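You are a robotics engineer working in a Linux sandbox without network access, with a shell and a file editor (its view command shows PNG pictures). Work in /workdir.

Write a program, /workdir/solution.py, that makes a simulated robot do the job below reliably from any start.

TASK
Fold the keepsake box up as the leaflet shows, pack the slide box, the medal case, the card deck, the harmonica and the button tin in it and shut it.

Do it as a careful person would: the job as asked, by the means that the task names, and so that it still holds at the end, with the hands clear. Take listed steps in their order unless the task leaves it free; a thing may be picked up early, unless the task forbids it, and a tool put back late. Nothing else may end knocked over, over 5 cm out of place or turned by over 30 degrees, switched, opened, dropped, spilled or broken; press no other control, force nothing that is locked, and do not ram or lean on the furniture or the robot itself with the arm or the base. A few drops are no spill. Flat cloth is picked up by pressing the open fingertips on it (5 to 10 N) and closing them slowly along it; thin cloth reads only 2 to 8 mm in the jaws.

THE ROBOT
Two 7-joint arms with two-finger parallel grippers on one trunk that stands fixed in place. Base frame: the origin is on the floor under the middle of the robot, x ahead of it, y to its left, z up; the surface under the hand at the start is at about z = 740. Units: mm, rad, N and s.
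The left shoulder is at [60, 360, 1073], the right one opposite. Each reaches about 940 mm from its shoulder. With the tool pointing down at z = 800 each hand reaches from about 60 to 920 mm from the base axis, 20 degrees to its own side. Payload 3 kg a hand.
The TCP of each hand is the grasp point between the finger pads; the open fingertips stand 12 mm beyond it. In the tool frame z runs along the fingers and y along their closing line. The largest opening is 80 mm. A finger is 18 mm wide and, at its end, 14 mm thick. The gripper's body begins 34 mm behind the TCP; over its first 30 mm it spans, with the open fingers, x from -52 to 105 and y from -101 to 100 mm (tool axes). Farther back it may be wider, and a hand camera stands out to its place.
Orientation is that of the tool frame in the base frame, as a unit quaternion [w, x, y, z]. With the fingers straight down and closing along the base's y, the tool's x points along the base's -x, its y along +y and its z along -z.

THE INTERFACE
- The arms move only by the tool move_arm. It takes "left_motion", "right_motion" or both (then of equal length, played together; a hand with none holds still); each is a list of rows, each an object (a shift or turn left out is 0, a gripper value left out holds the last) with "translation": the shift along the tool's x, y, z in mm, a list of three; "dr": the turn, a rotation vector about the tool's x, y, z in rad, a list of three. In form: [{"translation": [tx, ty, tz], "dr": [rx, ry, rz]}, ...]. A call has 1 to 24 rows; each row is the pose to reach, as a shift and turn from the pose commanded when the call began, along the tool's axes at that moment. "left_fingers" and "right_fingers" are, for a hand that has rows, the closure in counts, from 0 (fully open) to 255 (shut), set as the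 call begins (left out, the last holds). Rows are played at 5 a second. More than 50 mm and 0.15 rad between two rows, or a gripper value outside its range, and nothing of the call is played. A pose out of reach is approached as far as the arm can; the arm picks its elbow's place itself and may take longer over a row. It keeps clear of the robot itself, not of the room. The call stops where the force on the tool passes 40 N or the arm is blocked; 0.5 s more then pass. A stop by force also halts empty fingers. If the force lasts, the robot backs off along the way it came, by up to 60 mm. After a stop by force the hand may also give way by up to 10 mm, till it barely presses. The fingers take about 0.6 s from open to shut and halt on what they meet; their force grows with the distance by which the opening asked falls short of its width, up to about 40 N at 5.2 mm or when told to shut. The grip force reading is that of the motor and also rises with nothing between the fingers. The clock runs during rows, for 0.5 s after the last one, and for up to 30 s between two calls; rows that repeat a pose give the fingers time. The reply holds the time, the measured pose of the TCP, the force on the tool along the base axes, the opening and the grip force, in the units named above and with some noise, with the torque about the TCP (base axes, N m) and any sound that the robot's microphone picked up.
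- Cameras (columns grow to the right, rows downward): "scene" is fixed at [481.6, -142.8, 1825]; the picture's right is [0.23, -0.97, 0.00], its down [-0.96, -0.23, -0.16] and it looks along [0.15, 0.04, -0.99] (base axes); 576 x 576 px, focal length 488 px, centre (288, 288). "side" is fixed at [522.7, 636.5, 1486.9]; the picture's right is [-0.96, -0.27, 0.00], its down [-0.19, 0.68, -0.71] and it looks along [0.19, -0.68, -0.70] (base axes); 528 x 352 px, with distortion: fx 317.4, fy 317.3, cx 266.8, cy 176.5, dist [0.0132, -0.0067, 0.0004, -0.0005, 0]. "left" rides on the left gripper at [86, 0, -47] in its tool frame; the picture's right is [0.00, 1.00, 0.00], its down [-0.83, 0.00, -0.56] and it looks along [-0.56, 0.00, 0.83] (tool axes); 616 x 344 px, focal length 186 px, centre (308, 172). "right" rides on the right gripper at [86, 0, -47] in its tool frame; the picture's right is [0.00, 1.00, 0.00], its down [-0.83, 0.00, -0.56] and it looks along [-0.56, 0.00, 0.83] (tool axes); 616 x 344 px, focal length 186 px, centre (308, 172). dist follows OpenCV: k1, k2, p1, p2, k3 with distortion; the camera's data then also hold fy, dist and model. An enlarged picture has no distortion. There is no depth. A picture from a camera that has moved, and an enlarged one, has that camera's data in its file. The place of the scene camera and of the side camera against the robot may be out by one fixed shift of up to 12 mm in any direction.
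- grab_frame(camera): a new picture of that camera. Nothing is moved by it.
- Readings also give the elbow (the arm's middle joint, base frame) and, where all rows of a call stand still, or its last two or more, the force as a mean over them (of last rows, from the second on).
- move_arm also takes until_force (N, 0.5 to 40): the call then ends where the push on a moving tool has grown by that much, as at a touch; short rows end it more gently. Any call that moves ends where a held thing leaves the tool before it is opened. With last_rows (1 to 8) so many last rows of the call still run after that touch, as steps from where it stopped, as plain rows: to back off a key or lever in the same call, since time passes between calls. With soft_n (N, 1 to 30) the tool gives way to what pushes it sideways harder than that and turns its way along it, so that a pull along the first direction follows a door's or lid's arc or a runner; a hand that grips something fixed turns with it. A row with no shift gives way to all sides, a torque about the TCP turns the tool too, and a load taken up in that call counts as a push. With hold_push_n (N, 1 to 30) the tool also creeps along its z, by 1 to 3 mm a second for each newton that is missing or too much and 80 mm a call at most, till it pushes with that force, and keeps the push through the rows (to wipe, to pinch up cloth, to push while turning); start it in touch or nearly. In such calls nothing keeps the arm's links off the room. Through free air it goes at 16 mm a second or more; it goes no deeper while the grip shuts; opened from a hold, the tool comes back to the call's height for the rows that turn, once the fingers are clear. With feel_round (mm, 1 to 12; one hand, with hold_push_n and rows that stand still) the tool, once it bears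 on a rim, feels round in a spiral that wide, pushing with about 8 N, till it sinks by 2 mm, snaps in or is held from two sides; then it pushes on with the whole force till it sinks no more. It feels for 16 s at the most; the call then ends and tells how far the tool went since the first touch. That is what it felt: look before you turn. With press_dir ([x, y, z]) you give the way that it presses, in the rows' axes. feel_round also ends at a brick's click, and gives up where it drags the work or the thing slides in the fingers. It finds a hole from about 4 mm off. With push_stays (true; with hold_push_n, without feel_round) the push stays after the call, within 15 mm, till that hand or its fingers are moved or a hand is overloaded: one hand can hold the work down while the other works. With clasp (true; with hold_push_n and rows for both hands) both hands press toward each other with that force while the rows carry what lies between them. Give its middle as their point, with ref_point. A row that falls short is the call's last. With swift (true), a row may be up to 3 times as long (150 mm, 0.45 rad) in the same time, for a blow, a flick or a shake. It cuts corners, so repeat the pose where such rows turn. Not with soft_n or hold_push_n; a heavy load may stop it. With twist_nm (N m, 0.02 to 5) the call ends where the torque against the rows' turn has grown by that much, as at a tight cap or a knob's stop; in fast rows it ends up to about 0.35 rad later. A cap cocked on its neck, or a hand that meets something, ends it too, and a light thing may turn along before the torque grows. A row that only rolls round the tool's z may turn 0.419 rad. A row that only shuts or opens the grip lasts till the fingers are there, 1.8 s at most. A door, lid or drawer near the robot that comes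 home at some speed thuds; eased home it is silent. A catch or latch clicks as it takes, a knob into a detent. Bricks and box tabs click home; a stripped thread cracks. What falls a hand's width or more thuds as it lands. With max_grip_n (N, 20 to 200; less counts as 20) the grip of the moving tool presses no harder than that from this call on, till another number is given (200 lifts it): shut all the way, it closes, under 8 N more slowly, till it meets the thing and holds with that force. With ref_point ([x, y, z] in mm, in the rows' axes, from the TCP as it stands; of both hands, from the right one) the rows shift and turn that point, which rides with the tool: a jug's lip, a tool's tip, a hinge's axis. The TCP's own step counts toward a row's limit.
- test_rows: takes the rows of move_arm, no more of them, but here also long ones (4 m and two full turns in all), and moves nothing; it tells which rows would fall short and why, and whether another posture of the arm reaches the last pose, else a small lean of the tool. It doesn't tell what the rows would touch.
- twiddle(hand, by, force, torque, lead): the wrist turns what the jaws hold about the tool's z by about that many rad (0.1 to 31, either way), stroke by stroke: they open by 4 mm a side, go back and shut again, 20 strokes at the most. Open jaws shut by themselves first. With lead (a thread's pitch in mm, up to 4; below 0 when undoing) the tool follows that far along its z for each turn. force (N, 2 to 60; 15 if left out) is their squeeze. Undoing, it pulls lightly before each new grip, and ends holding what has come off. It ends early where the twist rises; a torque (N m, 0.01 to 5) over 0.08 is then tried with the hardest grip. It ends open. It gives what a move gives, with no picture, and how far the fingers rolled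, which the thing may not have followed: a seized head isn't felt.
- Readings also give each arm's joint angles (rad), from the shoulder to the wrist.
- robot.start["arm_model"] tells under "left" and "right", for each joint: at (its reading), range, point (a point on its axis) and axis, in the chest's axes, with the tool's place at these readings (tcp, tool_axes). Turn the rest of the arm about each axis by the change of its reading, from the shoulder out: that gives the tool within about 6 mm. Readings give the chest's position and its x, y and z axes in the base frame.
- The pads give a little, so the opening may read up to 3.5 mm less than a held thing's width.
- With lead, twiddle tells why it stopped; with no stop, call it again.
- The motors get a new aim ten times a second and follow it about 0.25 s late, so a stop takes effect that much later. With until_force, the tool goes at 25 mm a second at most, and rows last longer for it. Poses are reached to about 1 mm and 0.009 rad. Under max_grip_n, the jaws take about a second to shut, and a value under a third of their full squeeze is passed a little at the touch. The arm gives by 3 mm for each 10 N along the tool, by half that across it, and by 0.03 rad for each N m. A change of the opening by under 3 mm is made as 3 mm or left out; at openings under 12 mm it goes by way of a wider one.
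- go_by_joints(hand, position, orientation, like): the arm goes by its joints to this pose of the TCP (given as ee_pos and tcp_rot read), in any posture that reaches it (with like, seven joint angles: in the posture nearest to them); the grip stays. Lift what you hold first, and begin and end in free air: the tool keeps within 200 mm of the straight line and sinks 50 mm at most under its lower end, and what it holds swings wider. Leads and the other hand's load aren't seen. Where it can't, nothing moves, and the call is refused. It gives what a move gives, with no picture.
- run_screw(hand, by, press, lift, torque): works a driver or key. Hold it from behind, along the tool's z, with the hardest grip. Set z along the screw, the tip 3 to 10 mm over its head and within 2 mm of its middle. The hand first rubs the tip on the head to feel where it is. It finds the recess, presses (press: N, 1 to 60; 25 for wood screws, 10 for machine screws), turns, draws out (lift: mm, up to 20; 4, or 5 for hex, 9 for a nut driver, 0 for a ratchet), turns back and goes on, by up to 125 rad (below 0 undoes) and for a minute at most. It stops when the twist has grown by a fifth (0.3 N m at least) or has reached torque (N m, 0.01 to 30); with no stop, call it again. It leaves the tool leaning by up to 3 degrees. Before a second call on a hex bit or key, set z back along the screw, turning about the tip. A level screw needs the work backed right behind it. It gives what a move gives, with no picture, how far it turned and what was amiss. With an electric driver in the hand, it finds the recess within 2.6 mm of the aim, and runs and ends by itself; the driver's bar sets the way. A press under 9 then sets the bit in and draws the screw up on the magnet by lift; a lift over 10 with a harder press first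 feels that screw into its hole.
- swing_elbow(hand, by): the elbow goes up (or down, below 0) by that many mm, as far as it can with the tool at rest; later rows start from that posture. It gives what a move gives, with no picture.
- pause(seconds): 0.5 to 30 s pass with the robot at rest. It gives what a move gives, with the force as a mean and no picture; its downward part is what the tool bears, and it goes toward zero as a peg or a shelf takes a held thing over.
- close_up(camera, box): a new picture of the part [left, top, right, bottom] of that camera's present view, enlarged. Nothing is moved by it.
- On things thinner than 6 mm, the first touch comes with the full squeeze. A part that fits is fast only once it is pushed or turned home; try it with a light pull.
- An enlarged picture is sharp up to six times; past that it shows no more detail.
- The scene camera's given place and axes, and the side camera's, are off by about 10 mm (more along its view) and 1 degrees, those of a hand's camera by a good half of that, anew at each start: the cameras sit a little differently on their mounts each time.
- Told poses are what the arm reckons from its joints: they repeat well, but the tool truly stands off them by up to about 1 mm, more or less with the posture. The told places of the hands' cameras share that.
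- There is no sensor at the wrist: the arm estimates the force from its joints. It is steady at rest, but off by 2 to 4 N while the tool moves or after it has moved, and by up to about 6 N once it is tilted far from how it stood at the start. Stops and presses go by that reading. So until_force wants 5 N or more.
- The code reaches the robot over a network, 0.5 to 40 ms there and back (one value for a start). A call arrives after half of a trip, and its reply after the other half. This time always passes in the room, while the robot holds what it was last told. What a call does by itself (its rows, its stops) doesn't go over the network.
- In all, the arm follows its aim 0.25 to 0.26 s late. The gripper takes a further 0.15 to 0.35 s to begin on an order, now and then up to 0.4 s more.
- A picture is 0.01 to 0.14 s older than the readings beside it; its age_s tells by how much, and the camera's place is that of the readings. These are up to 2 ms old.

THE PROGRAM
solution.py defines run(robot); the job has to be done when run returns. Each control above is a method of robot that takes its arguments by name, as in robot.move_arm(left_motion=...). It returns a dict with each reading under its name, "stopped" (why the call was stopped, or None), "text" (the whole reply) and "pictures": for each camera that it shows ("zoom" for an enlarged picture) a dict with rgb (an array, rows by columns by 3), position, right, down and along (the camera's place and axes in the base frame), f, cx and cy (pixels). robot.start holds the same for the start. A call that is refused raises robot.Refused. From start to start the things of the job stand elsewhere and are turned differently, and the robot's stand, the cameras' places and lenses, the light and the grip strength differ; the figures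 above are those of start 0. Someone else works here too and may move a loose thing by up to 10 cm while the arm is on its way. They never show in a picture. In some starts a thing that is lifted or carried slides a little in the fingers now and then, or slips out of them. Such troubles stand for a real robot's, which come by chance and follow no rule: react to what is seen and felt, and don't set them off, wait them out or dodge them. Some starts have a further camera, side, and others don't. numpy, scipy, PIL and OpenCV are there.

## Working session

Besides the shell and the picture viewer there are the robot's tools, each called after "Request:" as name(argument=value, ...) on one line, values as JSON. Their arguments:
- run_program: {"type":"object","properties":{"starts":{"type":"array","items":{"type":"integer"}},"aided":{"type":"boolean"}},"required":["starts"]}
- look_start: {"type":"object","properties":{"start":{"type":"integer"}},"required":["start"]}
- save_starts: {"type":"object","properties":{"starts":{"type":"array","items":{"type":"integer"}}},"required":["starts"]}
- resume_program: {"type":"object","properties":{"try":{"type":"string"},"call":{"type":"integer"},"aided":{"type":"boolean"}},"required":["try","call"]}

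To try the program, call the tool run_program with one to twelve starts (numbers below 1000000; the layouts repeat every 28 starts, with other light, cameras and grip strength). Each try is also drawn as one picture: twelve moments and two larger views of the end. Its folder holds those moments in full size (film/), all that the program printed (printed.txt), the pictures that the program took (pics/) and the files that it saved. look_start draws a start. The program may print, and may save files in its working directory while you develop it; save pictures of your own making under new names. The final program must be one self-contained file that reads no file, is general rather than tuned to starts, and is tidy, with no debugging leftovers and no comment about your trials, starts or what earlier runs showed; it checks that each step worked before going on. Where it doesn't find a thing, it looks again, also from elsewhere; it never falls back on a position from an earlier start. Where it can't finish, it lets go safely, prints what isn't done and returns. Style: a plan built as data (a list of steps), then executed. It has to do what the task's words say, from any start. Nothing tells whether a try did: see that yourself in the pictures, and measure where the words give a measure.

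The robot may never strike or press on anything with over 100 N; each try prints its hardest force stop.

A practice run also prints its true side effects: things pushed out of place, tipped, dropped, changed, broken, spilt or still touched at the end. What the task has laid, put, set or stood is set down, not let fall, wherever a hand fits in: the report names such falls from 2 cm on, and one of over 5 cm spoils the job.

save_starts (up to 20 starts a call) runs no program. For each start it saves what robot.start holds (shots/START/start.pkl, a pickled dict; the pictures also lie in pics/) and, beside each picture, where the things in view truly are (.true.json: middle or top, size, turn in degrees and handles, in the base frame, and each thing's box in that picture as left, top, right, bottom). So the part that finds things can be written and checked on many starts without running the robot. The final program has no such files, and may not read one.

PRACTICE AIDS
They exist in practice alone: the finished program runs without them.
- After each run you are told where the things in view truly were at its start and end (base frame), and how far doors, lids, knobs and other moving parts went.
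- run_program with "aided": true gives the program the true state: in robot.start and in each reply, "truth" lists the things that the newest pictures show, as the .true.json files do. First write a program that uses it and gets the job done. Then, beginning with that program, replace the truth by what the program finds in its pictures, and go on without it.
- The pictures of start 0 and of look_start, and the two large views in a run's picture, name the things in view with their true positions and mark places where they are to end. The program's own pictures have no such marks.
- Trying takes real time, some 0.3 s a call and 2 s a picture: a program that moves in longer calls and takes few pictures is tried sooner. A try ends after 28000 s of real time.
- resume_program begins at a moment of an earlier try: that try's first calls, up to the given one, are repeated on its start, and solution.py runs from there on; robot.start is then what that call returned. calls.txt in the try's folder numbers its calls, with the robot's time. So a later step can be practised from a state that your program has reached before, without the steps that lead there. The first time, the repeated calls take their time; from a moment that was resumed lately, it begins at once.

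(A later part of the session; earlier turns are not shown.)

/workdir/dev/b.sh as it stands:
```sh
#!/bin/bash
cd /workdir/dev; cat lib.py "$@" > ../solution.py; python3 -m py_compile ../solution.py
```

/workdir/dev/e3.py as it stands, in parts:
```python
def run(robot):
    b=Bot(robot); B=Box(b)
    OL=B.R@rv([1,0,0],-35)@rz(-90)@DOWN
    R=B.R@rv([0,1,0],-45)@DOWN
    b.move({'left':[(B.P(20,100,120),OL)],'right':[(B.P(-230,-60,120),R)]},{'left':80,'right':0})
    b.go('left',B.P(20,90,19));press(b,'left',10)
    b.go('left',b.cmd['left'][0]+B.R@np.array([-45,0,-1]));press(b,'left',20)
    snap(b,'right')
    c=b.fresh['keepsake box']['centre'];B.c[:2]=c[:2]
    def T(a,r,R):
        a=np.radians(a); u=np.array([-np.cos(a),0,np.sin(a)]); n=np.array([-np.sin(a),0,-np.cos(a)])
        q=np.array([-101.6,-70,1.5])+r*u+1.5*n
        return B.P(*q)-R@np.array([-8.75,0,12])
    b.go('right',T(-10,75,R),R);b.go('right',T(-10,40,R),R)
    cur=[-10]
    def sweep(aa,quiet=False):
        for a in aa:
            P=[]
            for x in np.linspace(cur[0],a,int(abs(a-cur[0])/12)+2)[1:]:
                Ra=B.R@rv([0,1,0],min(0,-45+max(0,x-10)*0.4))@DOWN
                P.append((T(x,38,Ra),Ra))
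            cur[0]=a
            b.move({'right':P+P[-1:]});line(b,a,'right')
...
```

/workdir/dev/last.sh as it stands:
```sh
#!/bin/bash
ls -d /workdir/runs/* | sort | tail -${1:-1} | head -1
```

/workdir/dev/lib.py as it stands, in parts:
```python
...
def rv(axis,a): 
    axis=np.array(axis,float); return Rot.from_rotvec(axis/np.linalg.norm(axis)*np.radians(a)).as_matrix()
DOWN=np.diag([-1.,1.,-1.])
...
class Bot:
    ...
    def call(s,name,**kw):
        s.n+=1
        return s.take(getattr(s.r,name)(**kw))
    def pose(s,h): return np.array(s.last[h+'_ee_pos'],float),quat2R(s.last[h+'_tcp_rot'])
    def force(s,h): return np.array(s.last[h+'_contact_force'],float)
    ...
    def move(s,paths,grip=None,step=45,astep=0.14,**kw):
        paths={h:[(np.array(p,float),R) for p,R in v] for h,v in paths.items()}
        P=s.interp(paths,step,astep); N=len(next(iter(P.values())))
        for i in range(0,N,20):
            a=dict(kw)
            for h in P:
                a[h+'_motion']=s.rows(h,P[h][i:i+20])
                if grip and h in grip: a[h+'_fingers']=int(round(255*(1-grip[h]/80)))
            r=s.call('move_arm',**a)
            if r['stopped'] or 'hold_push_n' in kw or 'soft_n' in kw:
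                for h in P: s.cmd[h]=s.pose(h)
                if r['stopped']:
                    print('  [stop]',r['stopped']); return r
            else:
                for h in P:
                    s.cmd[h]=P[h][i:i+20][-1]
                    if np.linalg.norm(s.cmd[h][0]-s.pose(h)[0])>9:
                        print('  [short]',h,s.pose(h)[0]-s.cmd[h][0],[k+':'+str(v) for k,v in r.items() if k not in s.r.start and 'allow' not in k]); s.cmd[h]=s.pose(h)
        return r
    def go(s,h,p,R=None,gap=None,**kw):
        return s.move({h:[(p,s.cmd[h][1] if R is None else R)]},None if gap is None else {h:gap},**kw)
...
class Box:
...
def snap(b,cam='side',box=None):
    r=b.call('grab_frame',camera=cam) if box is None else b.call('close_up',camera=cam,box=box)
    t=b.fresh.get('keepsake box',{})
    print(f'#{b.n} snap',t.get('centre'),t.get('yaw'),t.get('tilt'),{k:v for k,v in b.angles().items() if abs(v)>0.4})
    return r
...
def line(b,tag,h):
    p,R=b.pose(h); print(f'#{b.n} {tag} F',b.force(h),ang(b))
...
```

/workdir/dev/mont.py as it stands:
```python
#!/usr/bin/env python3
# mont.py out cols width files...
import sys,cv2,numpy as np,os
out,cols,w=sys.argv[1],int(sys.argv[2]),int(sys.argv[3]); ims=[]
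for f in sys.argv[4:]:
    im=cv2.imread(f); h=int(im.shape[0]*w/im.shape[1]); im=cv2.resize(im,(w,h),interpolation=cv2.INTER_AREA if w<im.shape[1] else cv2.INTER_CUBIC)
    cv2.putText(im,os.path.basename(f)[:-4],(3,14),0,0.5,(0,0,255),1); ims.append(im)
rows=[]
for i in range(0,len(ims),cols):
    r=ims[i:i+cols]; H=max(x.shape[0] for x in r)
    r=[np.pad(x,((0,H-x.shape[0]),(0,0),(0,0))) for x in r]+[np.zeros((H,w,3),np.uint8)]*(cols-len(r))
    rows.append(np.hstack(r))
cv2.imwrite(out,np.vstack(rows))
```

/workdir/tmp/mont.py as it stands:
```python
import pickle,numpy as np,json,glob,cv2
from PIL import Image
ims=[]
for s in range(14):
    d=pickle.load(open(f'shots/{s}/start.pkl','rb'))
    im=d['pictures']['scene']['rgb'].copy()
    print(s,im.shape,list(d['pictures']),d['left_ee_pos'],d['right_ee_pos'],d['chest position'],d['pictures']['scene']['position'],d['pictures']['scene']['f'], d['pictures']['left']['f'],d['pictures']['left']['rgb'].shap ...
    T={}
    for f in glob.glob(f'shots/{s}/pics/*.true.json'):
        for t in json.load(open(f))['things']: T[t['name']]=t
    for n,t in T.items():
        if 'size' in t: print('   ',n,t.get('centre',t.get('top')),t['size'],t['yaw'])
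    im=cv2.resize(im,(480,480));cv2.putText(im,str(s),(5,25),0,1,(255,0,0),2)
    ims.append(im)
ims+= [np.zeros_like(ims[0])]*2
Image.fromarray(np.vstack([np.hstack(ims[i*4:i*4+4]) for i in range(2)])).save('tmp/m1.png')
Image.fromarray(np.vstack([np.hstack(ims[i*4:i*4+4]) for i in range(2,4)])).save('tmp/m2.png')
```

Request:
run_program(starts=[5], aided=true)

```text
start 5: the program ran to its end; ended at 120 s after 30 calls; force stops 1, the hardest at 40 N; side effects: keep box is still touched; picture: runs/011_start5/film.png
truly, at the start (base frame, mm): keepsake box middle [604.0, -97.0, 741.0], turned -6.0 degrees; slide box middle [520.0, 317.0, 750.0], turned -32.0 degrees; keepsake box inside top [604.0, -95.0, 743.0], turned -6.0 degrees; medal case middle [684.0, 371.0, 750.0], turned -71.0 degrees; card deck middle [502.0, -373.0, 749.0], turned -84.0 degrees; harmonica middle [858.0, -383.0, 749.0], turned 59.0 degrees; button tin middle [606.0, -476.0, 750.0], turned -9.0 degrees; keepsake box left front ear middle [464.0, -216.0, 741.0], turned to -0.0 degrees (shut 90.0, open 0.0); keepsake box wall top middle [588.0, -257.0, 741.0], turned to -0.0 degrees (shut 90.0, open 0.0); keepsake box inner wall middle [585.0, -285.0, 741.0], turned to 0.0 degrees (shut 90.0, open 0.0); keepsake box front wall middle [591.0, -228.0, 741.0], turned to -0.0 degrees (shut 90.0, open 0.0); keepsake box left side middle [477.0, -84.0, 741.0], turned to 0.0 degrees (shut 90.0, open 0.0); keepsake box left back ear middle [490.0, 47.0, 741.0], turned to 0.0 degrees (shut 90.0, open 0.0); keepsake box left lid wing middle [512.0, 176.0, 741.0], turned to 0.0 degrees (shut 90.0, open 0.0); keepsake box back wall middle [616.0, 35.0, 741.0], turned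 to -0.0 degrees (shut 90.0, open 0.0); keepsake box lid middle [629.0, 161.0, 741.0], turned to 0.0 degrees (shut 90.0, open 0.0)
truly, at the end (base frame, mm): keepsake box middle [576.0, -93.0, 741.0], turned -3.0 degrees; slide box middle [475.0, 328.0, 750.0], turned -27.0 degrees; keepsake box inside top [576.0, -91.0, 743.0], turned -3.0 degrees; medal case middle [684.0, 371.0, 750.0], turned -71.0 degrees; card deck middle [502.0, -373.0, 749.0], turned -84.0 degrees; harmonica middle [858.0, -383.0, 749.0], turned 59.0 degrees; button tin middle [606.0, -476.0, 750.0], turned -9.0 degrees; keepsake box back wall middle [583.0, 39.0, 741.0], turned to 0.0 degrees (shut 90.0, open 0.0); keepsake box left side middle [449.0, -86.0, 742.0], turned to 0.2 degrees (shut 90.0, open 0.0); keepsake box left front ear middle [441.0, -218.0, 742.0], turned to 0.0 degrees (shut 90.0, open 0.0); keepsake box right back ear middle [710.0, 31.0, 742.0], turned to 1.0 degrees (shut 90.0, open 0.0); keepsake box left back ear middle [457.0, 46.0, 742.0], turned to 1.1 degrees (shut 90.0, open 0.0); keepsake box right side middle [703.0, -101.0, 742.0], turned to 0.1 degrees (shut 90.0, open 0.0); keepsake box front wall middle [568.0, -225.0, 742.0], turned to 0.1 degrees (shut 90.0, open 0.0); keepsake box lid middle [591.0, 166.0, 741.0], turned to -0.0 degrees (shut 90.0, open 0.0); keepsake box wall top middle [566.0, -254.0, 742.0], turned to -0.0 degrees (shut 90.0, open 0.0)
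truly, parts that move: keepsake box left front ear turns from 90 (shut) to 0 (open) degrees: -0 at the start, -0 to -0 on the way, 0 at the end; keepsake box wall top turns from 90 (shut) to 0 (open) degrees: -0 at the start, -0 to -0 on the way, -0 at the end; keepsake box inner wall turns from 90 (shut) to 0 (open) degrees: 0 at the start, 0 to 0 on the way, -0 at the end; keepsake box front wall turns from 90 (shut) to 0 (open) degrees: -0 at the start, -0 to 0.1 on the way, 0.1 at the end; keepsake box left side turns from 90 (shut) to 0 (open) degrees: 0 at the start, 0 to 0.2 on the way, 0.2 at the end; keepsake box left back ear turns from 90 (shut) to 0 (open) degrees: 0 at the start, 0 to 1.1 on the way, 1.1 at the end; keepsake box left lid wing turns from 90 (shut) to 0 (open) degrees: 0 at the start, 0 to 0 on the way, 0 at the end; keepsake box back wall turns from 90 (shut) to 0 (open) degrees: -0 at the start, -0 to -0 on the way, 0 at the end
8 -10.3 757.7] err [0. 0. 0.] F [-2.4  0.2  9.9] gap 79.8 t 6.0
#5 press left p [591.5  -5.2 757.6] err [0. 0. 0.] F [ 2.2  2.  20.3] gap 79.4 t 8.6
#6 snap [563.0, -93.0, 741.0] -5.0 0 {}
  [short] right [-16.9   1.3  -2.6] ['left_still pressing with:20', 'right hand out of reach, approached as far as the arm can:row 1 (row 1: joint 6 at its end (1 is at the shoulder); short by 17.0 mm and 0.0 rad)']
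  [short] right [-31.9   3.  -43.1] ['left_still pressing with:20', 'right hand out of reach, approached as far as the arm can:row 1 (row 1: joint 6 at its end (1 is at the shoulder); short by 14.0 mm and 0.017 rad)']
#9 60 F [-1.  -1.7 -0.2] 563 -93 741 -5 0 | 
  [stop] stopped in row 2 (left hand): the force on the tool passed its limit at 40 N (the readings are from after the stop); the commanded pose is now the measured one
#10 0 F [ 0.3 -2.7 -0.9] 573 -90 741 -3 0 | Rbackear=1 Lbackear=1
  [short] right [-44.8   4.8 -40.3] ['right hand out of reach, approached as far as the arm can:row 1 (row 1: joint 6 at its end (1 is at the shoulder); short by 3.0 mm and 0.017 rad)', 'stops so far:1, the hardest at 40 N']
#11 90 F [-1.3  0.4  1.5] 573 -91 741 -3 0 | Rbackear=1 Lbackear=1
#12 15 F [-0.6 -0.3  1.2] 574 -91 741 -3 0 | Rbackear=1 Lbackear=1
#13 90 F [-2.7 -1.9 -1.1] 574 -91 741 -3 0 | Rbackear=1 Lbackear=1
#14 pause F [-2.4 -1.9 -1.2] 574 -91 741 -3 0 | Rbackear=1 Lbackear=1
#15 15 F [ 0.1 -0.4  1.5] 574 -91 741 -3 0 | Rbackear=1 Lbackear=1
#16 120 F [-0.7 -2.3 -0.9] 574 -91 741 -3 0 | Rbackear=1 Lbackear=1
#17 40 F [-0.3 -0.9  1.6] 574 -92 741 -3 0 | Rbackear=1 Lbackear=1
#18 135 F [ 0.3 -0.2 -0.8] 574 -92 741 -3 0 | Rbackear=1 Lbackear=1
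#19 50 F [-1.3 -0.3 -0.2] 574 -92 741 -3 0 | Rbackear=1 Lbackear=1
#20 150 F [-0.3 -1.2 -0.1] 575 -92 741 -3 0 | Rbackear=1 Lbackear=1
#21 60 F [-1.1 -1.3  1.8] 575 -92 741 -3 0 | Rbackear=1 Lbackear=1
#22 165 F [ 1.   0.2 -1.1] 575 -92 741 -3 0 | Rbackear=1 Lbackear=1
#23 70 F [-0.1 -2.2 -0.1] 575 -93 741 -3 0 | Rbackear=1 Lbackear=1
#24 175 F [ 1.  -0.8 -0.5] 575 -93 741 -3 0 | Rbackear=1 Lbackear=1
#25 70 F [-1.5  0.1  0.2] 575 -93 741 -3 0 | Rbackear=1 Lbackear=1
#26 175 F [ 1.3 -1.4 -0.6] 575 -93 741 -3 0 | Rbackear=1 Lbackear=1
#27 pause F [ 1.2 -1.2 -0.3] 575 -93 741 -3 0 | Rbackear=1 Lbackear=1
#28 70 F [-1.3  0.2  1. ] 576 -93 741 -3 0 | Rbackear=1 Lbackear=1
#29 pause F [-0.2  0.2  1.7] 576 -93 741 -3 0 | Rbackear=1 Lbackear=1
#30 snap [576.0, -93.0, 741.0] -3.0 0 {'right back ear': 1.0, 'left back ear': 1.1}
```

```bash
cd /workdir; sed -i 's/rv(\[0,1,0\],-45)/rv([0,1,0],-32)/; s/min(0,-45+max(0,x-10)\*0.4)/min(0,-32+max(0,x-10)*0.3)/; s/T(-10,75,R),R);b.go(.right.,T(-10,40,R)/T(-20,75,R),R);b.go("right",T(-20,45,R)/' dev/e3.py; sed -i 's/cur=\[-10\]/cur=[-20]/' dev/e3.py; dev/b.sh e3.py
```

```text
(no output)
```

Request:
run_program(starts=[5], aided=true)

```text
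start 5: the program ran to its end; ended at 123 s after 30 calls; force stops 2, the hardest at 40 N; side effects: none; picture: runs/012_start5/film.png
truly, at the start (base frame, mm): keepsake box middle [604.0, -97.0, 741.0], turned -6.0 degrees; slide box middle [520.0, 317.0, 750.0], turned -32.0 degrees; keepsake box inside top [604.0, -95.0, 743.0], turned -6.0 degrees; medal case middle [684.0, 371.0, 750.0], turned -71.0 degrees; card deck middle [502.0, -373.0, 749.0], turned -84.0 degrees; harmonica middle [858.0, -383.0, 749.0], turned 59.0 degrees; button tin middle [606.0, -476.0, 750.0], turned -9.0 degrees; keepsake box left front ear middle [464.0, -216.0, 741.0], turned to -0.0 degrees (shut 90.0, open 0.0); keepsake box wall top middle [588.0, -257.0, 741.0], turned to -0.0 degrees (shut 90.0, open 0.0); keepsake box inner wall middle [585.0, -285.0, 741.0], turned to 0.0 degrees (shut 90.0, open 0.0); keepsake box front wall middle [591.0, -228.0, 741.0], turned to -0.0 degrees (shut 90.0, open 0.0); keepsake box left side middle [477.0, -84.0, 741.0], turned to 0.0 degrees (shut 90.0, open 0.0); keepsake box left back ear middle [490.0, 47.0, 741.0], turned to 0.0 degrees (shut 90.0, open 0.0); keepsake box left lid wing middle [512.0, 176.0, 741.0], turned to 0.0 degrees (shut 90.0, open 0.0); keepsake box back wall middle [616.0, 35.0, 741.0], turned to -0.0 degrees (shut 90.0, open 0.0); keepsake box lid middle [629.0, 161.0, 741.0], turned to 0.0 degrees (shut 90.0, open 0.0)
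truly, at the end (base frame, mm): keepsake box middle [597.0, -90.0, 742.0], turned 2.0 degrees; slide box middle [467.0, 330.0, 750.0], turned -28.0 degrees; keepsake box inside top [597.0, -89.0, 743.0], turned 2.0 degrees; medal case middle [684.0, 371.0, 750.0], turned -71.0 degrees; card deck middle [502.0, -373.0, 749.0], turned -84.0 degrees; harmonica middle [858.0, -383.0, 749.0], turned 59.0 degrees; button tin middle [606.0, -476.0, 750.0], turned -9.0 degrees; keepsake box back wall middle [592.0, 42.0, 741.0], turned to -0.0 degrees (shut 90.0, open 0.0); keepsake box left side middle [470.0, -95.0, 747.0], turned to 12.9 degrees (shut 90.0, open 0.0); keepsake box left front ear middle [475.0, -227.0, 747.0], turned to -0.2 degrees (shut 90.0, open 0.0); keepsake box right back ear middle [719.0, 46.0, 742.0], turned to 0.9 degrees (shut 90.0, open 0.0); keepsake box left back ear middle [466.0, 37.0, 748.0], turned to 1.0 degrees (shut 90.0, open 0.0); keepsake box right side middle [724.0, -86.0, 742.0], turned to 0.0 degrees (shut 90.0, open 0.0); keepsake box lid middle [588.0, 169.0, 741.0], turned to 0.0 degrees (shut 90.0, open 0.0); keepsake box front wall middle [601.0, -222.0, 742.0], turned to 0.1 degrees (shut 90.0, open 0.0); keepsake box wall top middle [602.0, -251.0, 742.0], turned to -0.1 degrees (shut 90.0, open 0.0)
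truly, parts that move: keepsake box left front ear turns from 90 (shut) to 0 (open) degrees: -0 at the start, -0.2 to -0 on the way, -0.2 at the end; keepsake box wall top turns from 90 (shut) to 0 (open) degrees: -0 at the start, -0.1 to -0 on the way, -0.1 at the end; keepsake box inner wall turns from 90 (shut) to 0 (open) degrees: 0 at the start, -0.1 to 0 on the way, -0.1 at the end; keepsake box front wall turns from 90 (shut) to 0 (open) degrees: -0 at the start, -0 to 0.1 on the way, 0.1 at the end; keepsake box left side turns from 90 (shut) to 0 (open) degrees: 0 at the start, 0 to 43.4 on the way, 12.9 at the end; keepsake box left back ear turns from 90 (shut) to 0 (open) degrees: 0 at the start, 0 to 3.3 on the way, 1 at the end; keepsake box left lid wing turns from 90 (shut) to 0 (open) degrees: 0 at the start, 0 to 0 on the way, 0 at the end; keepsake box back wall turns from 90 (shut) to 0 (open) degrees: -0 at the start, -0 to 5.6 on the way, -0 at the end
#3 press left p [633.8 -10.  757.6] err [0. 0. 0.] F [-3.   0.4 10.3] gap 79.8 t 6.0
#5 press left p [591.5  -5.  757.6] err [0. 0. 0.] F [ 1.9  1.  20.2] gap 79.0 t 8.6
#6 snap [564.0, -93.0, 741.0] -6.0 0 {}
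#9 60 F [-6.9 -3.4 -1.5] 572 -92 750 -3 5 | backwall=4 Lside=43 Rbackear=4 Lbackear=2
  [stop] stopped in row 7 (left hand): the force on the tool passed its limit at 40 N (the readings are from after the stop); the commanded pose is now the measured one
#10 0 F [-1.1 -1.2  0. ] 569 -92 741 -4 0 | Lside=18 Rbackear=1 Lbackear=1
#11 90 F [-4.4 -3.4 -1.4] 595 -87 752 2 6 | backwall=6 Lside=36 Rbackear=5 Lbackear=3
  [stop] stopped in row 3 (left hand): the force on the tool passed its limit at 40 N (the readings are from after the stop); the commanded pose is now the measured one
#12 15 F [-0.9  0.7  0.4] 593 -89 742 1 0 | Lside=18 Rbackear=1 Lbackear=1
#13 90 F [-1.  -0.9 -0.7] 594 -89 741 1 0 | Lside=18 Rbackear=1 Lbackear=1
#14 pause F [-0.6 -1.1 -0.6] 594 -89 741 1 0 | Lside=18 Rbackear=1 Lbackear=1
#15 15 F [ 1.8 -0.5  1.1] 594 -89 741 1 0 | Lside=18 Rbackear=1 Lbackear=1
#16 120 F [ 0.6 -0.2  0. ] 594 -89 742 1 0 | Lside=18 Rbackear=1 Lbackear=1
#17 40 F [-1.  -1.8  1. ] 594 -89 741 1 0 | Lside=18 Rbackear=1 Lbackear=1
#18 135 F [-1.6 -1.3 -1.2] 594 -90 742 1 0 | Lside=18 Rbackear=1 Lbackear=1
#19 50 F [ 1.9 -1.2 -0.1] 594 -90 741 1 0 | Lside=18 Rbackear=1 Lbackear=1
#20 150 F [-1.6 -0.9 -1.9] 594 -90 742 1 0 | Lside=18 Rbackear=1 Lbackear=1
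#21 60 F [ 0.9 -0.5  1.1] 594 -90 742 1 0 | Lside=18 Rbackear=1 Lbackear=1
#22 165 F [-1.8 -0.1 -0.5] 594 -90 742 1 0 | Lside=18 Rbackear=1 Lbackear=1
#23 70 F [-0.7 -1.3 -0.7] 594 -90 742 1 0 | Lside=18 Rbackear=1 Lbackear=1
#24 175 F [ 0.  -1.   3.7] 596 -89 742 2 0 | Lside=8 Rbackear=1 Lbackear=1
#25 70 F [-0.7 -0.2 -1.1] 596 -90 742 2 0 | Lside=13 Rbackear=1 Lbackear=1
#26 175 F [-0.1  0.   1. ] 597 -90 742 2 0 | Lside=8 Rbackear=1 Lbackear=1
#27 pause F [ 0.1 -0.3  1.9] 597 -90 742 2 0 | Lside=8 Rbackear=1 Lbackear=1
#28 70 F [ 1.6 -0.9  0.7] 597 -90 742 2 0 | Lside=13 Rbackear=1 Lbackear=1
#29 pause F [ 1.5 -1.1  0.8] 597 -90 742 2 0 | Lside=13 Rbackear=1 Lbackear=1
#30 snap [597.0, -90.0, 742.0] 2.0 0 {'left side': 12.9, 'right back ear': 0.9, 'left back ear': 1.0}
```

```bash
cd /workdir; cat > dev/e3.py <<'EOF'
def run(robot):
    b=Bot(robot); snap(b,'right'); B=Box(b)
    cur=[40]
    def T(a,r,R):
        a=np.radians(a); u=np.array([-np.cos(a),0,np.sin(a)]); n=np.array([-np.sin(a),0,-np.cos(a)])
        q=np.array([-101.6,-90,1.5])+r*u+1.5*n
        return B.P(*q)-R@np.array([-8.75,0,12])
    def sweep(aa,quiet=False):
        for a in aa:
            P=[]
            for x in np.linspace(cur[0],a,int(abs(a-cur[0])/12)+2)[1:]:
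                Ra=B.R@rv([1,0,0],15)@rv([0,1,0],min(-10,-40+max(0,x-10)*0.4))@DOWN
                P.append((T(x,40,Ra),Ra))
            cur[0]=a
            r=b.move({'right':P+P[-1:]});line(b,a,'right')
            if r['stopped']: raise SystemExit
    sweep([15,90])
    b.call('pause',seconds=20);line(b,'pause','right')
    sweep([15,120,40,135,50,150,60,165,70,175,70,175])
    b.call('pause',seconds=20);line(b,'pause','right')
    sweep([70])
    b.call('pause',seconds=30);line(b,'pause','right')
    snap(b,'right')
EOF
dev/b.sh e3.py
```

```text
(no output)
```

Request:
resume_program(try="010_start5", call=28, aided=true)

```text
start 5: the program ran to its end; ended at 63 s after 11 calls; force stops 1, the hardest at 40 N; side effects: keep box is still touched; keep box left side is still touched; picture: runs/013_start5/film.png
truly, at the start (base frame, mm): keepsake box middle [604.0, -97.0, 741.0], turned -6.0 degrees; slide box middle [520.0, 317.0, 750.0], turned -32.0 degrees; keepsake box inside top [604.0, -95.0, 743.0], turned -6.0 degrees; medal case middle [684.0, 371.0, 750.0], turned -71.0 degrees; card deck middle [502.0, -373.0, 749.0], turned -84.0 degrees; harmonica middle [858.0, -383.0, 749.0], turned 59.0 degrees; button tin middle [606.0, -476.0, 750.0], turned -9.0 degrees; keepsake box left front ear middle [464.0, -216.0, 741.0], turned to -0.0 degrees (shut 90.0, open 0.0); keepsake box wall top middle [588.0, -257.0, 741.0], turned to -0.0 degrees (shut 90.0, open 0.0); keepsake box inner wall middle [585.0, -285.0, 741.0], turned to 0.0 degrees (shut 90.0, open 0.0); keepsake box front wall middle [591.0, -228.0, 741.0], turned to -0.0 degrees (shut 90.0, open 0.0); keepsake box left side middle [477.0, -84.0, 741.0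], turned to 0.0 degrees (shut 90.0, open 0.0); keepsake box left back ear middle [490.0, 47.0, 741.0], turned to 0.0 degrees (shut 90.0, open 0.0); keepsake box left lid wing middle [512.0, 176.0, 741.0], turned to 0.0 degrees (shut 90.0, open 0.0); keepsake box back wall middle [616.0, 35.0, 741.0], turned to -0.0 degrees (shut 90.0, open 0.0); keepsake box lid middle [629.0, 161.0, 741.0], turned to 0.0 degrees (shut 90.0, open 0.0)
truly, at the end (base frame, mm): keepsake box middle [603.0, -88.0, 742.0], turned 4.0 degrees; slide box middle [457.0, 334.0, 750.0], turned -28.0 degrees; keepsake box inside top [603.0, -86.0, 743.0], turned 4.0 degrees; medal case middle [684.0, 371.0, 750.0], turned -71.0 degrees; card deck middle [502.0, -373.0, 749.0], turned -84.0 degrees; harmonica middle [858.0, -383.0, 749.0], turned 59.0 degrees; button tin middle [606.0, -476.0, 750.0], turned -9.0 degrees; keepsake box left front ear middle [501.0, -229.0, 765.0], turned to -0.0 degrees (shut 90.0, open 0.0); keepsake box back wall middle [593.0, 44.0, 742.0], turned to 0.0 degrees (shut 90.0, open 0.0); keepsake box left side middle [491.0, -97.0, 765.0], turned to 64.8 degrees (shut 90.0, open 0.0); keepsake box left back ear middle [481.0, 35.0, 765.0], turned to 0.1 degrees (shut 90.0, open 0.0); keepsake box right side middle [730.0, -78.0, 742.0], turned to 0.1 degrees (shut 90.0, open 0.0); keepsake box front wall middle [613.0, -220.0, 742.0], turned to -0.0 degrees (shut 90.0, open 0.0); keepsake box right back ear middle [719.0, 53.0, 742.0], turned to 0.1 degrees (shut 90.0, open 0.0); keepsake box wall top middle [615.0, -249.0, 742.0], turned to -0.0 degrees (shut 90.0, open 0.0); keepsake box inner wall middle [618.0, -277.0, 742.0], turned to 0.0 degrees (shut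 90.0, open 0.0)
truly, parts that move: keepsake box left front ear turns from 90 (shut) to 0 (open) degrees: -0 at the start, -0 to -0 on the way, -0 at the end; keepsake box wall top turns from 90 (shut) to 0 (open) degrees: -0 at the start, -0 to -0 on the way, -0 at the end; keepsake box inner wall turns from 90 (shut) to 0 (open) degrees: 0 at the start, 0 to 0 on the way, 0 at the end; keepsake box front wall turns from 90 (shut) to 0 (open) degrees: -0 at the start, -0 to -0 on the way, -0 at the end; keepsake box left side turns from 90 (shut) to 0 (open) degrees: 0 at the start, 0 to 91.5 on the way, 64.8 at the end; keepsake box left back ear turns from 90 (shut) to 0 (open) degrees: 0 at the start, 0 to 0.1 on the way, 0.1 at the end; keepsake box left lid wing turns from 90 (shut) to 0 (open) degrees: 0 at the start, 0 to 0 on the way, 0 at the end; keepsake box back wall turns from 90 (shut) to 0 (open) degrees: -0 at the start, -0 to -0 on the way, 0 at the end
#1 snap [571.0, -93.0, 741.0] -4.0 0 {'left side': 41.9}
  [short] right [ 8.  33.3 16.1] ['right hand out of reach, approached as far as the arm can:row 1 (row 1: joint 6 at its end (1 is at the shoulder); short by 6.0 mm and 0.035 rad)']
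#2 15 F [-1.4 -1.6  1.7] 572 -93 741 -4 0 | Lside=41
  [short] right [-32.9  37.9 -20.9] ['right hand out of reach, approached as far as the arm can:row 1 (row 1: joint 6 at its end (1 is at the shoulder); short by 18.0 mm and 0.087 rad)']
#3 90 F [-1.5 -1.5  1.7] 572 -93 741 -4 0 | Lside=41
#4 pause F [-1.5 -1.7  1.8] 571 -93 741 -4 0 | Lside=41
  [short] right [17.5 -3.3 28.6] ['right hand out of reach, approached as far as the arm can:row 6 (row 6: joint 3, 6 at its end (1 is at the shoulder); short by 9.0 mm and 0.087 rad)']
#5 15 F [-0.6 -0.6  2. ] 572 -94 741 -4 0 | Lside=59
  [short] right [-43.5   2.6  -3.9] ['right hand out of reach, approached as far as the arm can:row 1 (row 1: joint 3, 6 at its end (1 is at the shoulder); short by 12.0 mm and 0.105 rad)']
#6 120 F [-1.  -1.5  2.2] 572 -94 741 -4 0 | Lside=59
  [short] right [40.1 -3.  16.9] ['right hand out of reach, approached as far as the arm can:row 2 (row 2: joint 3 at its end (1 is at the shoulder); short by 5.0 mm and 0.017 rad)']
#7 40 F [-5.9 -0.6  1.9] 575 -93 741 -3 0 | Lside=92
  [short] right [-46.5   3.7   0.8] ['right hand out of reach, approached as far as the arm can:row 2 (row 2: joint 3, 6 at its end (1 is at the shoulder); short by 8.0 mm and 0.052 rad)']
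#8 135 F [-0.8  0.5  0. ] 575 -93 741 -3 0 | Lside=60
#9 50 F [ 0.2 -0.1  2.2] 575 -93 741 -2 0 | Lside=56
  [short] right [-32.2   1.6  21. ] ['right hand out of reach, approached as far as the arm can:row 4 (row 4: joint 6, 7 at its end (1 is at the shoulder); short by 5.0 mm and 0.017 rad)']
#10 150 F [-2.4 -2.6  0.7] 575 -93 741 -2 0 | Lside=85
  [stop] stopped in row 3 (left hand): the force on the tool passed its limit at 40 N (the readings are from after the stop); the commanded pose is now the measured one
#11 60 F [-1.5 -1.9  0. ] 603 -88 742 4 0 | Lside=65
```

```bash
cd /workdir
cat > dev/kin.py <<'EOF'
import numpy as np,pickle
from scipy.spatial.transform import Rotation as Rot
np.set_printoptions(precision=2,suppress=True,linewidth=160)
def rz(a): return Rot.from_euler('z',a,degrees=True).as_matrix()
def rv(axis,a):
    axis=np.array(axis,float); return Rot.from_rotvec(axis/np.linalg.norm(axis)*np.radians(a)).as_matrix()
DOWN=np.diag([-1.,1.,-1.])
M=pickle.load(open('/workdir/shots/0/start.pkl','rb'))['arm_model']
def rod(a,t):
    K=np.array([[0,-a[2],a[1]],[a[2],0,-a[0]],[-a[1],a[0],0]]); return np.eye(3)+np.sin(t)*K+(1-np.cos(t))*K@K
class Arm:
    def __init__(s,h):
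        m=M[h]; s.q0=np.array(m['at']); s.lim=np.array(m['range']); s.pt=np.array(m['point'])+[0,0,1073]; s.ax=np.array(m['axis']); s.ax/=np.linalg.norm(s.ax,axis=1)[:,None]
        s.tcp=np.array(m['tcp'])+[0,0,1073]; s.T=np.array(m['tool_axes']).T; s.h=h
    def fk(s,q):
        R=np.eye(3);t=np.zeros(3);P=[];A=[]
        for i in range(7):
            P.append(R@s.pt[i]+t);A.append(R@s.ax[i])
            Ri=rod(s.ax[i],q[i]-s.q0[i]); t=t+R@(s.pt[i]-Ri@s.pt[i]); R=R@Ri
        return R@s.tcp+t,R@s.T,np.array(P),np.array(A)
    def ik(s,p,R,q,it=60,null=0.15):
        q=np.array(q,float); mid=s.lim.mean(1); half=(s.lim[:,1]-s.lim[:,0])/2
        for k in range(it):
            t,T,P,A=s.fk(q)
            e=np.r_[(p-t)/300,Rot.from_matrix(R@T.T).as_rotvec()]
            J=np.vstack([np.cross(A,t-P).T/300,A.T])
            Ji=J.T@np.linalg.inv(J@J.T+1e-3*np.eye(6))
            g=-((q-mid)/half)**5*(null if k<it-12 else 0)*3
            dq=Ji@e+(np.eye(7)-Ji@J)@g
            dq*=min(1,0.4/max(abs(dq).max(),1e-9))
            q=np.clip(q+dq,s.lim[:,0],s.lim[:,1])
        t,T,P,A=s.fk(q)
        err=np.linalg.norm(p-t)+300*Rot.from_matrix(R@T.T).magnitude()
        return q,err,np.minimum(q-s.lim[:,0],s.lim[:,1]-q)
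    def spheres(s,q):
        t,T,P,A=s.fk(q); S=[]
        def cap(a,b,r):
            for u in np.linspace(0,1,max(2,int(np.linalg.norm(b-a)/30))): S.append(np.r_[a+(b-a)*u,r])
        cap(P[1],P[2],65);cap(P[3]-A[3]*50,P[3]+A[3]*50,65)
        e=P[4]-A[4]*np.sign(A[4]@(P[4]-P[3]))*384
        cap(e,P[4],62); cap(P[5]-A[5]*70,P[5]+A[5]*70,55)
        cap(t-T[:,2]*260,t-T[:,2]*130,52)
        for z in (-55,-75): cap(t+T@[0,-75,z],t+T@[0,75,z],30)
        cap(t+T@[90,0,-50],t+T@[20,0,-95],20);cap(t+T@[-38,0,-55],t+T@[-38,0,-85],18)
        return np.array(S)
ARM={h:Arm(h) for h in ('left','right')}
def clearance(ql,qr):
    a=ARM['left'].spheres(ql);b=ARM['right'].spheres(qr)
    D=np.linalg.norm(a[:,None,:3]-b[None,:,:3],axis=2)-a[:,None,3]-b[None,:,3]
    i,j=np.unravel_index(D.argmin(),D.shape); return D.min(),a[i,:3],b[j,:3]
if __name__=='__main__':
    for h,q,p in (('left',[0.634, 0.73, 0.12, 1.51, -0.103, 0.906, 0.979],[591.4, -115.5, 875.8]),('right',[-0.159, 1.326, 0.935, 0.766, -0.929, 1.346, 0.248],[839.1, -197.5, 856.7])):
        print(ARM[h].fk(q)[0],p)
    print(clearance([0.634, 0.73, 0.12, 1.51, -0.103, 0.906, 0.979],[-0.159, 1.326, 0.935, 0.766, -0.929, 1.346, 0.248]))
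    A=ARM['right']
    # min joint margin (deg) for right arm, tilt about y (outward +) and tilt about x (lean to the right +)
    for y in (-250,-100,50):
      for x in (470,620,780):
        print('pos',x,y)
        for tx in (0,25,45):
            row=[]
            for ty in (-60,-45,-30,-15,0,15,30,45,60):
                R=rv([1,0,0],tx)@rv([0,1,0],-ty)@DOWN
                q,e,m=A.ik(np.array([x,y,760.]),R,A.q0)
                row.append('  x ' if e>3 else f'{np.degrees(m[:6].min()):3.0f}{"abcdefg"[m[:6].argmin()]}')
            print('  lean',tx,' '.join(row))
EOF
python3 dev/kin.py
```

```text
[ 591.08 -115.4   875.31] [591.4, -115.5, 875.8]
[ 839.57 -198.42  856.83] [839.1, -197.5, 856.7]
(np.float64(44.895311361691796), array([ 590.72, -115.33, 1048.64]), array([ 730.18, -173.55, 1063.89]))
pos 470 -250
  lean 0  51b  58d  46d  34d  25d  18f   x    x    x 
  lean 25  51b  58d  46d  36d  31d  31d  21e   x    x 
  lean 45  48b  57b  50d  40d  34d  29d  25d  14e   x 
pos 620 -250
  lean 0  20b  40b  51b  59b  54d  35f  11f   x    x 
  lean 25  21b  40b  51b  58b  55d  45f  38e   9e   x 
  lean 45  14b  36b  47b  54b  59b  54d  48e  21e   4e
pos 780 -250
  lean 0   x    x    x   30b  42b  47b  31f  10f   x 
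  lean 25   x    x    x   30b  42b  46b  37f   6f   x 
  lean 45   x    x    x   24b  38b  43b  43b  39e   9e
pos 470 -100
  lean 0  45b  55b  56d  45d  36d  29f  10f   x    x 
  lean 25  46b  56b  52d  42d  39d  40d   x    x    x 
  lean 45  45b  54b  53d  44d  40d  37d  11e   x    x 
pos 620 -100
  lean 0   x   31b  45b  53b  58b  42f  22f   6f   x 
  lean 25   x   34b  47b  54b  56f  36f   5f   x    x 
  lean 45   x   32b  44b  52b  55b  54f  29e   1e   x 
pos 780 -100
  lean 0   x    x    x    x   34b  41b  40f  21f   7f
  lean 25   x    x    x   20b  37b  41b  29f   7f   x 
  lean 45   x    x    x   19b  34b  39b  38b  20e   x 
pos 470 50
  lean 0  33b  44b  52b  59b  55d  43f   x   23f  16b
  lean 25  36b  47b  55b  56d  42f  14f   x    x    x 
  lean 45  36b  46b  54b  57d  54f  28e   1e   x    x 
pos 620 50
  lean 0   x    x   27b  41b  48b  50b  38f  26b  14b
  lean 25   x    x   36b  45b  50b  34f  13f   0f   x 
  lean 45   x   17b  36b  44b  48b  46f  20e   x    x 
pos 780 50
  lean 0   x    x    x    x    x   24b  29b  23b   7b
  lean 25   x    x    x    x   19b  30b  31b  19f  11f
  lean 45   x    x    x    x   22b  29b  28b   8f   x 
```

```bash
cd /workdir; sed -i 's/Ra=B.R@rv(\[1,0,0\],15)@rv(\[0,1,0\],min(-10,-40+max(0,x-10)\*0.4))@DOWN/Ra=B.R@rv([1,0,0],0)@rv([0,1,0],min(-10,-30+max(0,x-10)*0.3))@DOWN/' dev/e3.py; sed -i 's/sweep(\[15,90\])/sweep([25,95,25,95])/; s/sweep(\[15,120/sweep([25,120/' dev/e3.py; dev/b.sh e3.py
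```

```text
(no output)
```

Request:
resume_program(try="010_start5", call=28, aided=true)

```text
start 5: the program ran to its end; ended at 72 s after 12 calls; force stops 1, the hardest at 40 N; side effects: keep box is still touched; keep box left side is still touched; picture: runs/014_start5/film.png
truly, at the start (base frame, mm): keepsake box middle [604.0, -97.0, 741.0], turned -6.0 degrees; slide box middle [520.0, 317.0, 750.0], turned -32.0 degrees; keepsake box inside top [604.0, -95.0, 743.0], turned -6.0 degrees; medal case middle [684.0, 371.0, 750.0], turned -71.0 degrees; card deck middle [502.0, -373.0, 749.0], turned -84.0 degrees; harmonica middle [858.0, -383.0, 749.0], turned 59.0 degrees; button tin middle [606.0, -476.0, 750.0], turned -9.0 degrees; keepsake box left front ear middle [464.0, -216.0, 741.0], turned to -0.0 degrees (shut 90.0, open 0.0); keepsake box wall top middle [588.0, -257.0, 741.0], turned to -0.0 degrees (shut 90.0, open 0.0); keepsake box inner wall middle [585.0, -285.0, 741.0], turned to 0.0 degrees (shut 90.0, open 0.0); keepsake box front wall middle [591.0, -228.0, 741.0], turned to -0.0 degrees (shut 90.0, open 0.0); keepsake box left side middle [477.0, -84.0, 741.0], turned to 0.0 degrees (shut 90.0, open 0.0); keepsake box left back ear middle [490.0, 47.0, 741.0], turned to 0.0 degrees (shut 90.0, open 0.0); keepsake box left lid wing middle [512.0, 176.0, 741.0], turned to 0.0 degrees (shut 90.0, open 0.0); keepsake box back wall middle [616.0, 35.0, 741.0], turned to -0.0 degrees (shut 90.0, open 0.0); keepsake box lid middle [629.0, 161.0, 741.0], turned to 0.0 degrees (shut 90.0, open 0.0)
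truly, at the end (base frame, mm): keepsake box middle [604.0, -86.0, 742.0], turned 6.0 degrees; slide box middle [452.0, 335.0, 750.0], turned -37.0 degrees; keepsake box inside top [603.0, -84.0, 743.0], turned 6.0 degrees; medal case middle [684.0, 371.0, 750.0], turned -71.0 degrees; card deck middle [502.0, -373.0, 749.0], turned -84.0 degrees; harmonica middle [858.0, -383.0, 749.0], turned 59.0 degrees; button tin middle [606.0, -476.0, 750.0], turned -9.0 degrees; keepsake box left front ear middle [507.0, -229.0, 765.0], turned to -0.0 degrees (shut 90.0, open 0.0); keepsake box left side middle [493.0, -98.0, 765.0], turned to 68.8 degrees (shut 90.0, open 0.0); keepsake box back wall middle [590.0, 45.0, 741.0], turned to -0.0 degrees (shut 90.0, open 0.0); keepsake box left back ear middle [480.0, 33.0, 765.0], turned to 0.1 degrees (shut 90.0, open 0.0); keepsake box right side middle [730.0, -73.0, 742.0], turned to 0.1 degrees (shut 90.0, open 0.0); keepsake box front wall middle [617.0, -218.0, 742.0], turned to 0.0 degrees (shut 90.0, open 0.0); keepsake box right back ear middle [716.0, 58.0, 742.0], turned to 0.1 degrees (shut 90.0, open 0.0); keepsake box wall top middle [620.0, -246.0, 742.0], turned to -0.0 degrees (shut 90.0, open 0.0); keepsake box inner wall middle [623.0, -275.0, 742.0], turned to 0.0 degrees (shut 90.0, open 0.0)
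truly, parts that move: keepsake box left front ear turns from 90 (shut) to 0 (open) degrees: -0 at the start, -0 to -0 on the way, -0 at the end; keepsake box wall top turns from 90 (shut) to 0 (open) degrees: -0 at the start, -0 to -0 on the way, -0 at the end; keepsake box inner wall turns from 90 (shut) to 0 (open) degrees: 0 at the start, 0 to 0 on the way, 0 at the end; keepsake box front wall turns from 90 (shut) to 0 (open) degrees: -0 at the start, -0 to -0 on the way, 0 at the end; keepsake box left side turns from 90 (shut) to 0 (open) degrees: 0 at the start, 0 to 114.5 on the way, 68.8 at the end; keepsake box left back ear turns from 90 (shut) to 0 (open) degrees: 0 at the start, 0 to 0.1 on the way, 0.1 at the end; keepsake box left lid wing turns from 90 (shut) to 0 (open) degrees: 0 at the start, 0 to 0 on the way, 0 at the end; keepsake box back wall turns from 90 (shut) to 0 (open) degrees: -0 at the start, -0 to -0 on the way, -0 at the end
#1 snap [571.0, -93.0, 741.0] -4.0 0 {'left side': 41.9}
#2 25 F [-0.3 -0.3  1.1] 571 -93 741 -4 0 | Lside=41
#3 95 F [-5.8 -0.8 -0.3] 572 -93 741 -4 0 | Lside=93
#4 25 F [-0.8  0.3  1.3] 572 -93 741 -4 0 | Lside=45
#5 95 F [-5.3 -0.1  0.5] 572 -93 741 -4 0 | Lside=92
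#6 pause F [-4.4 -0.2  0.4] 572 -93 741 -4 0 | Lside=92
#7 25 F [-0.9 -1.3  0.3] 572 -93 741 -4 0 | Lside=54
#8 120 F [-7.6 -0.2  3.6] 572 -93 741 -4 0 | Lside=114
#9 40 F [-0.9  0.8 -0.2] 572 -93 741 -4 0 | Lside=58
#10 135 F [-5.9 -1.   1.9] 579 -92 741 0 0 | Lside=114
#11 50 F [-1.5 -0.2  0. ] 579 -92 741 0 0 | Lside=61
  [stop] stopped in row 10 (left hand): the force on the tool passed its limit at 40 N (the readings are from after the stop); the commanded pose is now the measured one
#12 150 F [-0.2  0.9  0.2] 604 -86 742 6 0 | Lside=69
```

```bash
cd /workdir; cat > dev/e4.py <<'EOF'
def run(robot):
    b=Bot(robot)
    b.go('left',[450,420,1000],DOWN)
    for yaw,gap,tl in ((0,0,(0,10,20,30,40,50)),(0,80,(3,8,20,35,45)),(90,0,(10,25,35,45,55)),(-90,0,(10,20,30,40,50))):
        b.go('right',[620,-60,860],rz(yaw)@DOWN,gap=gap)
        for t in tl:
            R=rv([1,0,0],t)@rz(yaw)@DOWN
            pts=np.array([[x,y,z] for x,y,z in [(9,gap/2+14,12),(-9,gap/2+14,12),(9,-gap/2-14,12),(-9,-gap/2-14,12),(0,101,-34),(0,-101,-34),(100,0,-36),(-52,0,-36)]])
            zg=743-(pts@R.T)[:,2].min()
            b.go('right',[620,-60,zg+15],R)
            b.go('right',[620,-60,zg+4],R)
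            r=b.go('right',[620,-60,zg-30],R,until_force=5,step=3)
            p,Rm=b.pose('right');f=b.force('right')[2]
            print(f'yaw {yaw} gap {gap} tilt {t} d {Rm.T@np.array([0,0,-100.])} h {p[2]-743:.1f} guess {zg-743:.1f} F {f:.1f}',r['right_wrist_torque'])
            b.go('right',[620,-60,zg+15],R)
EOF
sed -i "s/print('  \[stop\]',r\['stopped'\]); return r/(print('  [stop]',r['stopped'][:110]) if 'until_force' not in kw else 0); return r/" dev/lib.py; dev/b.sh e4.py
```

```text
(no output)
```

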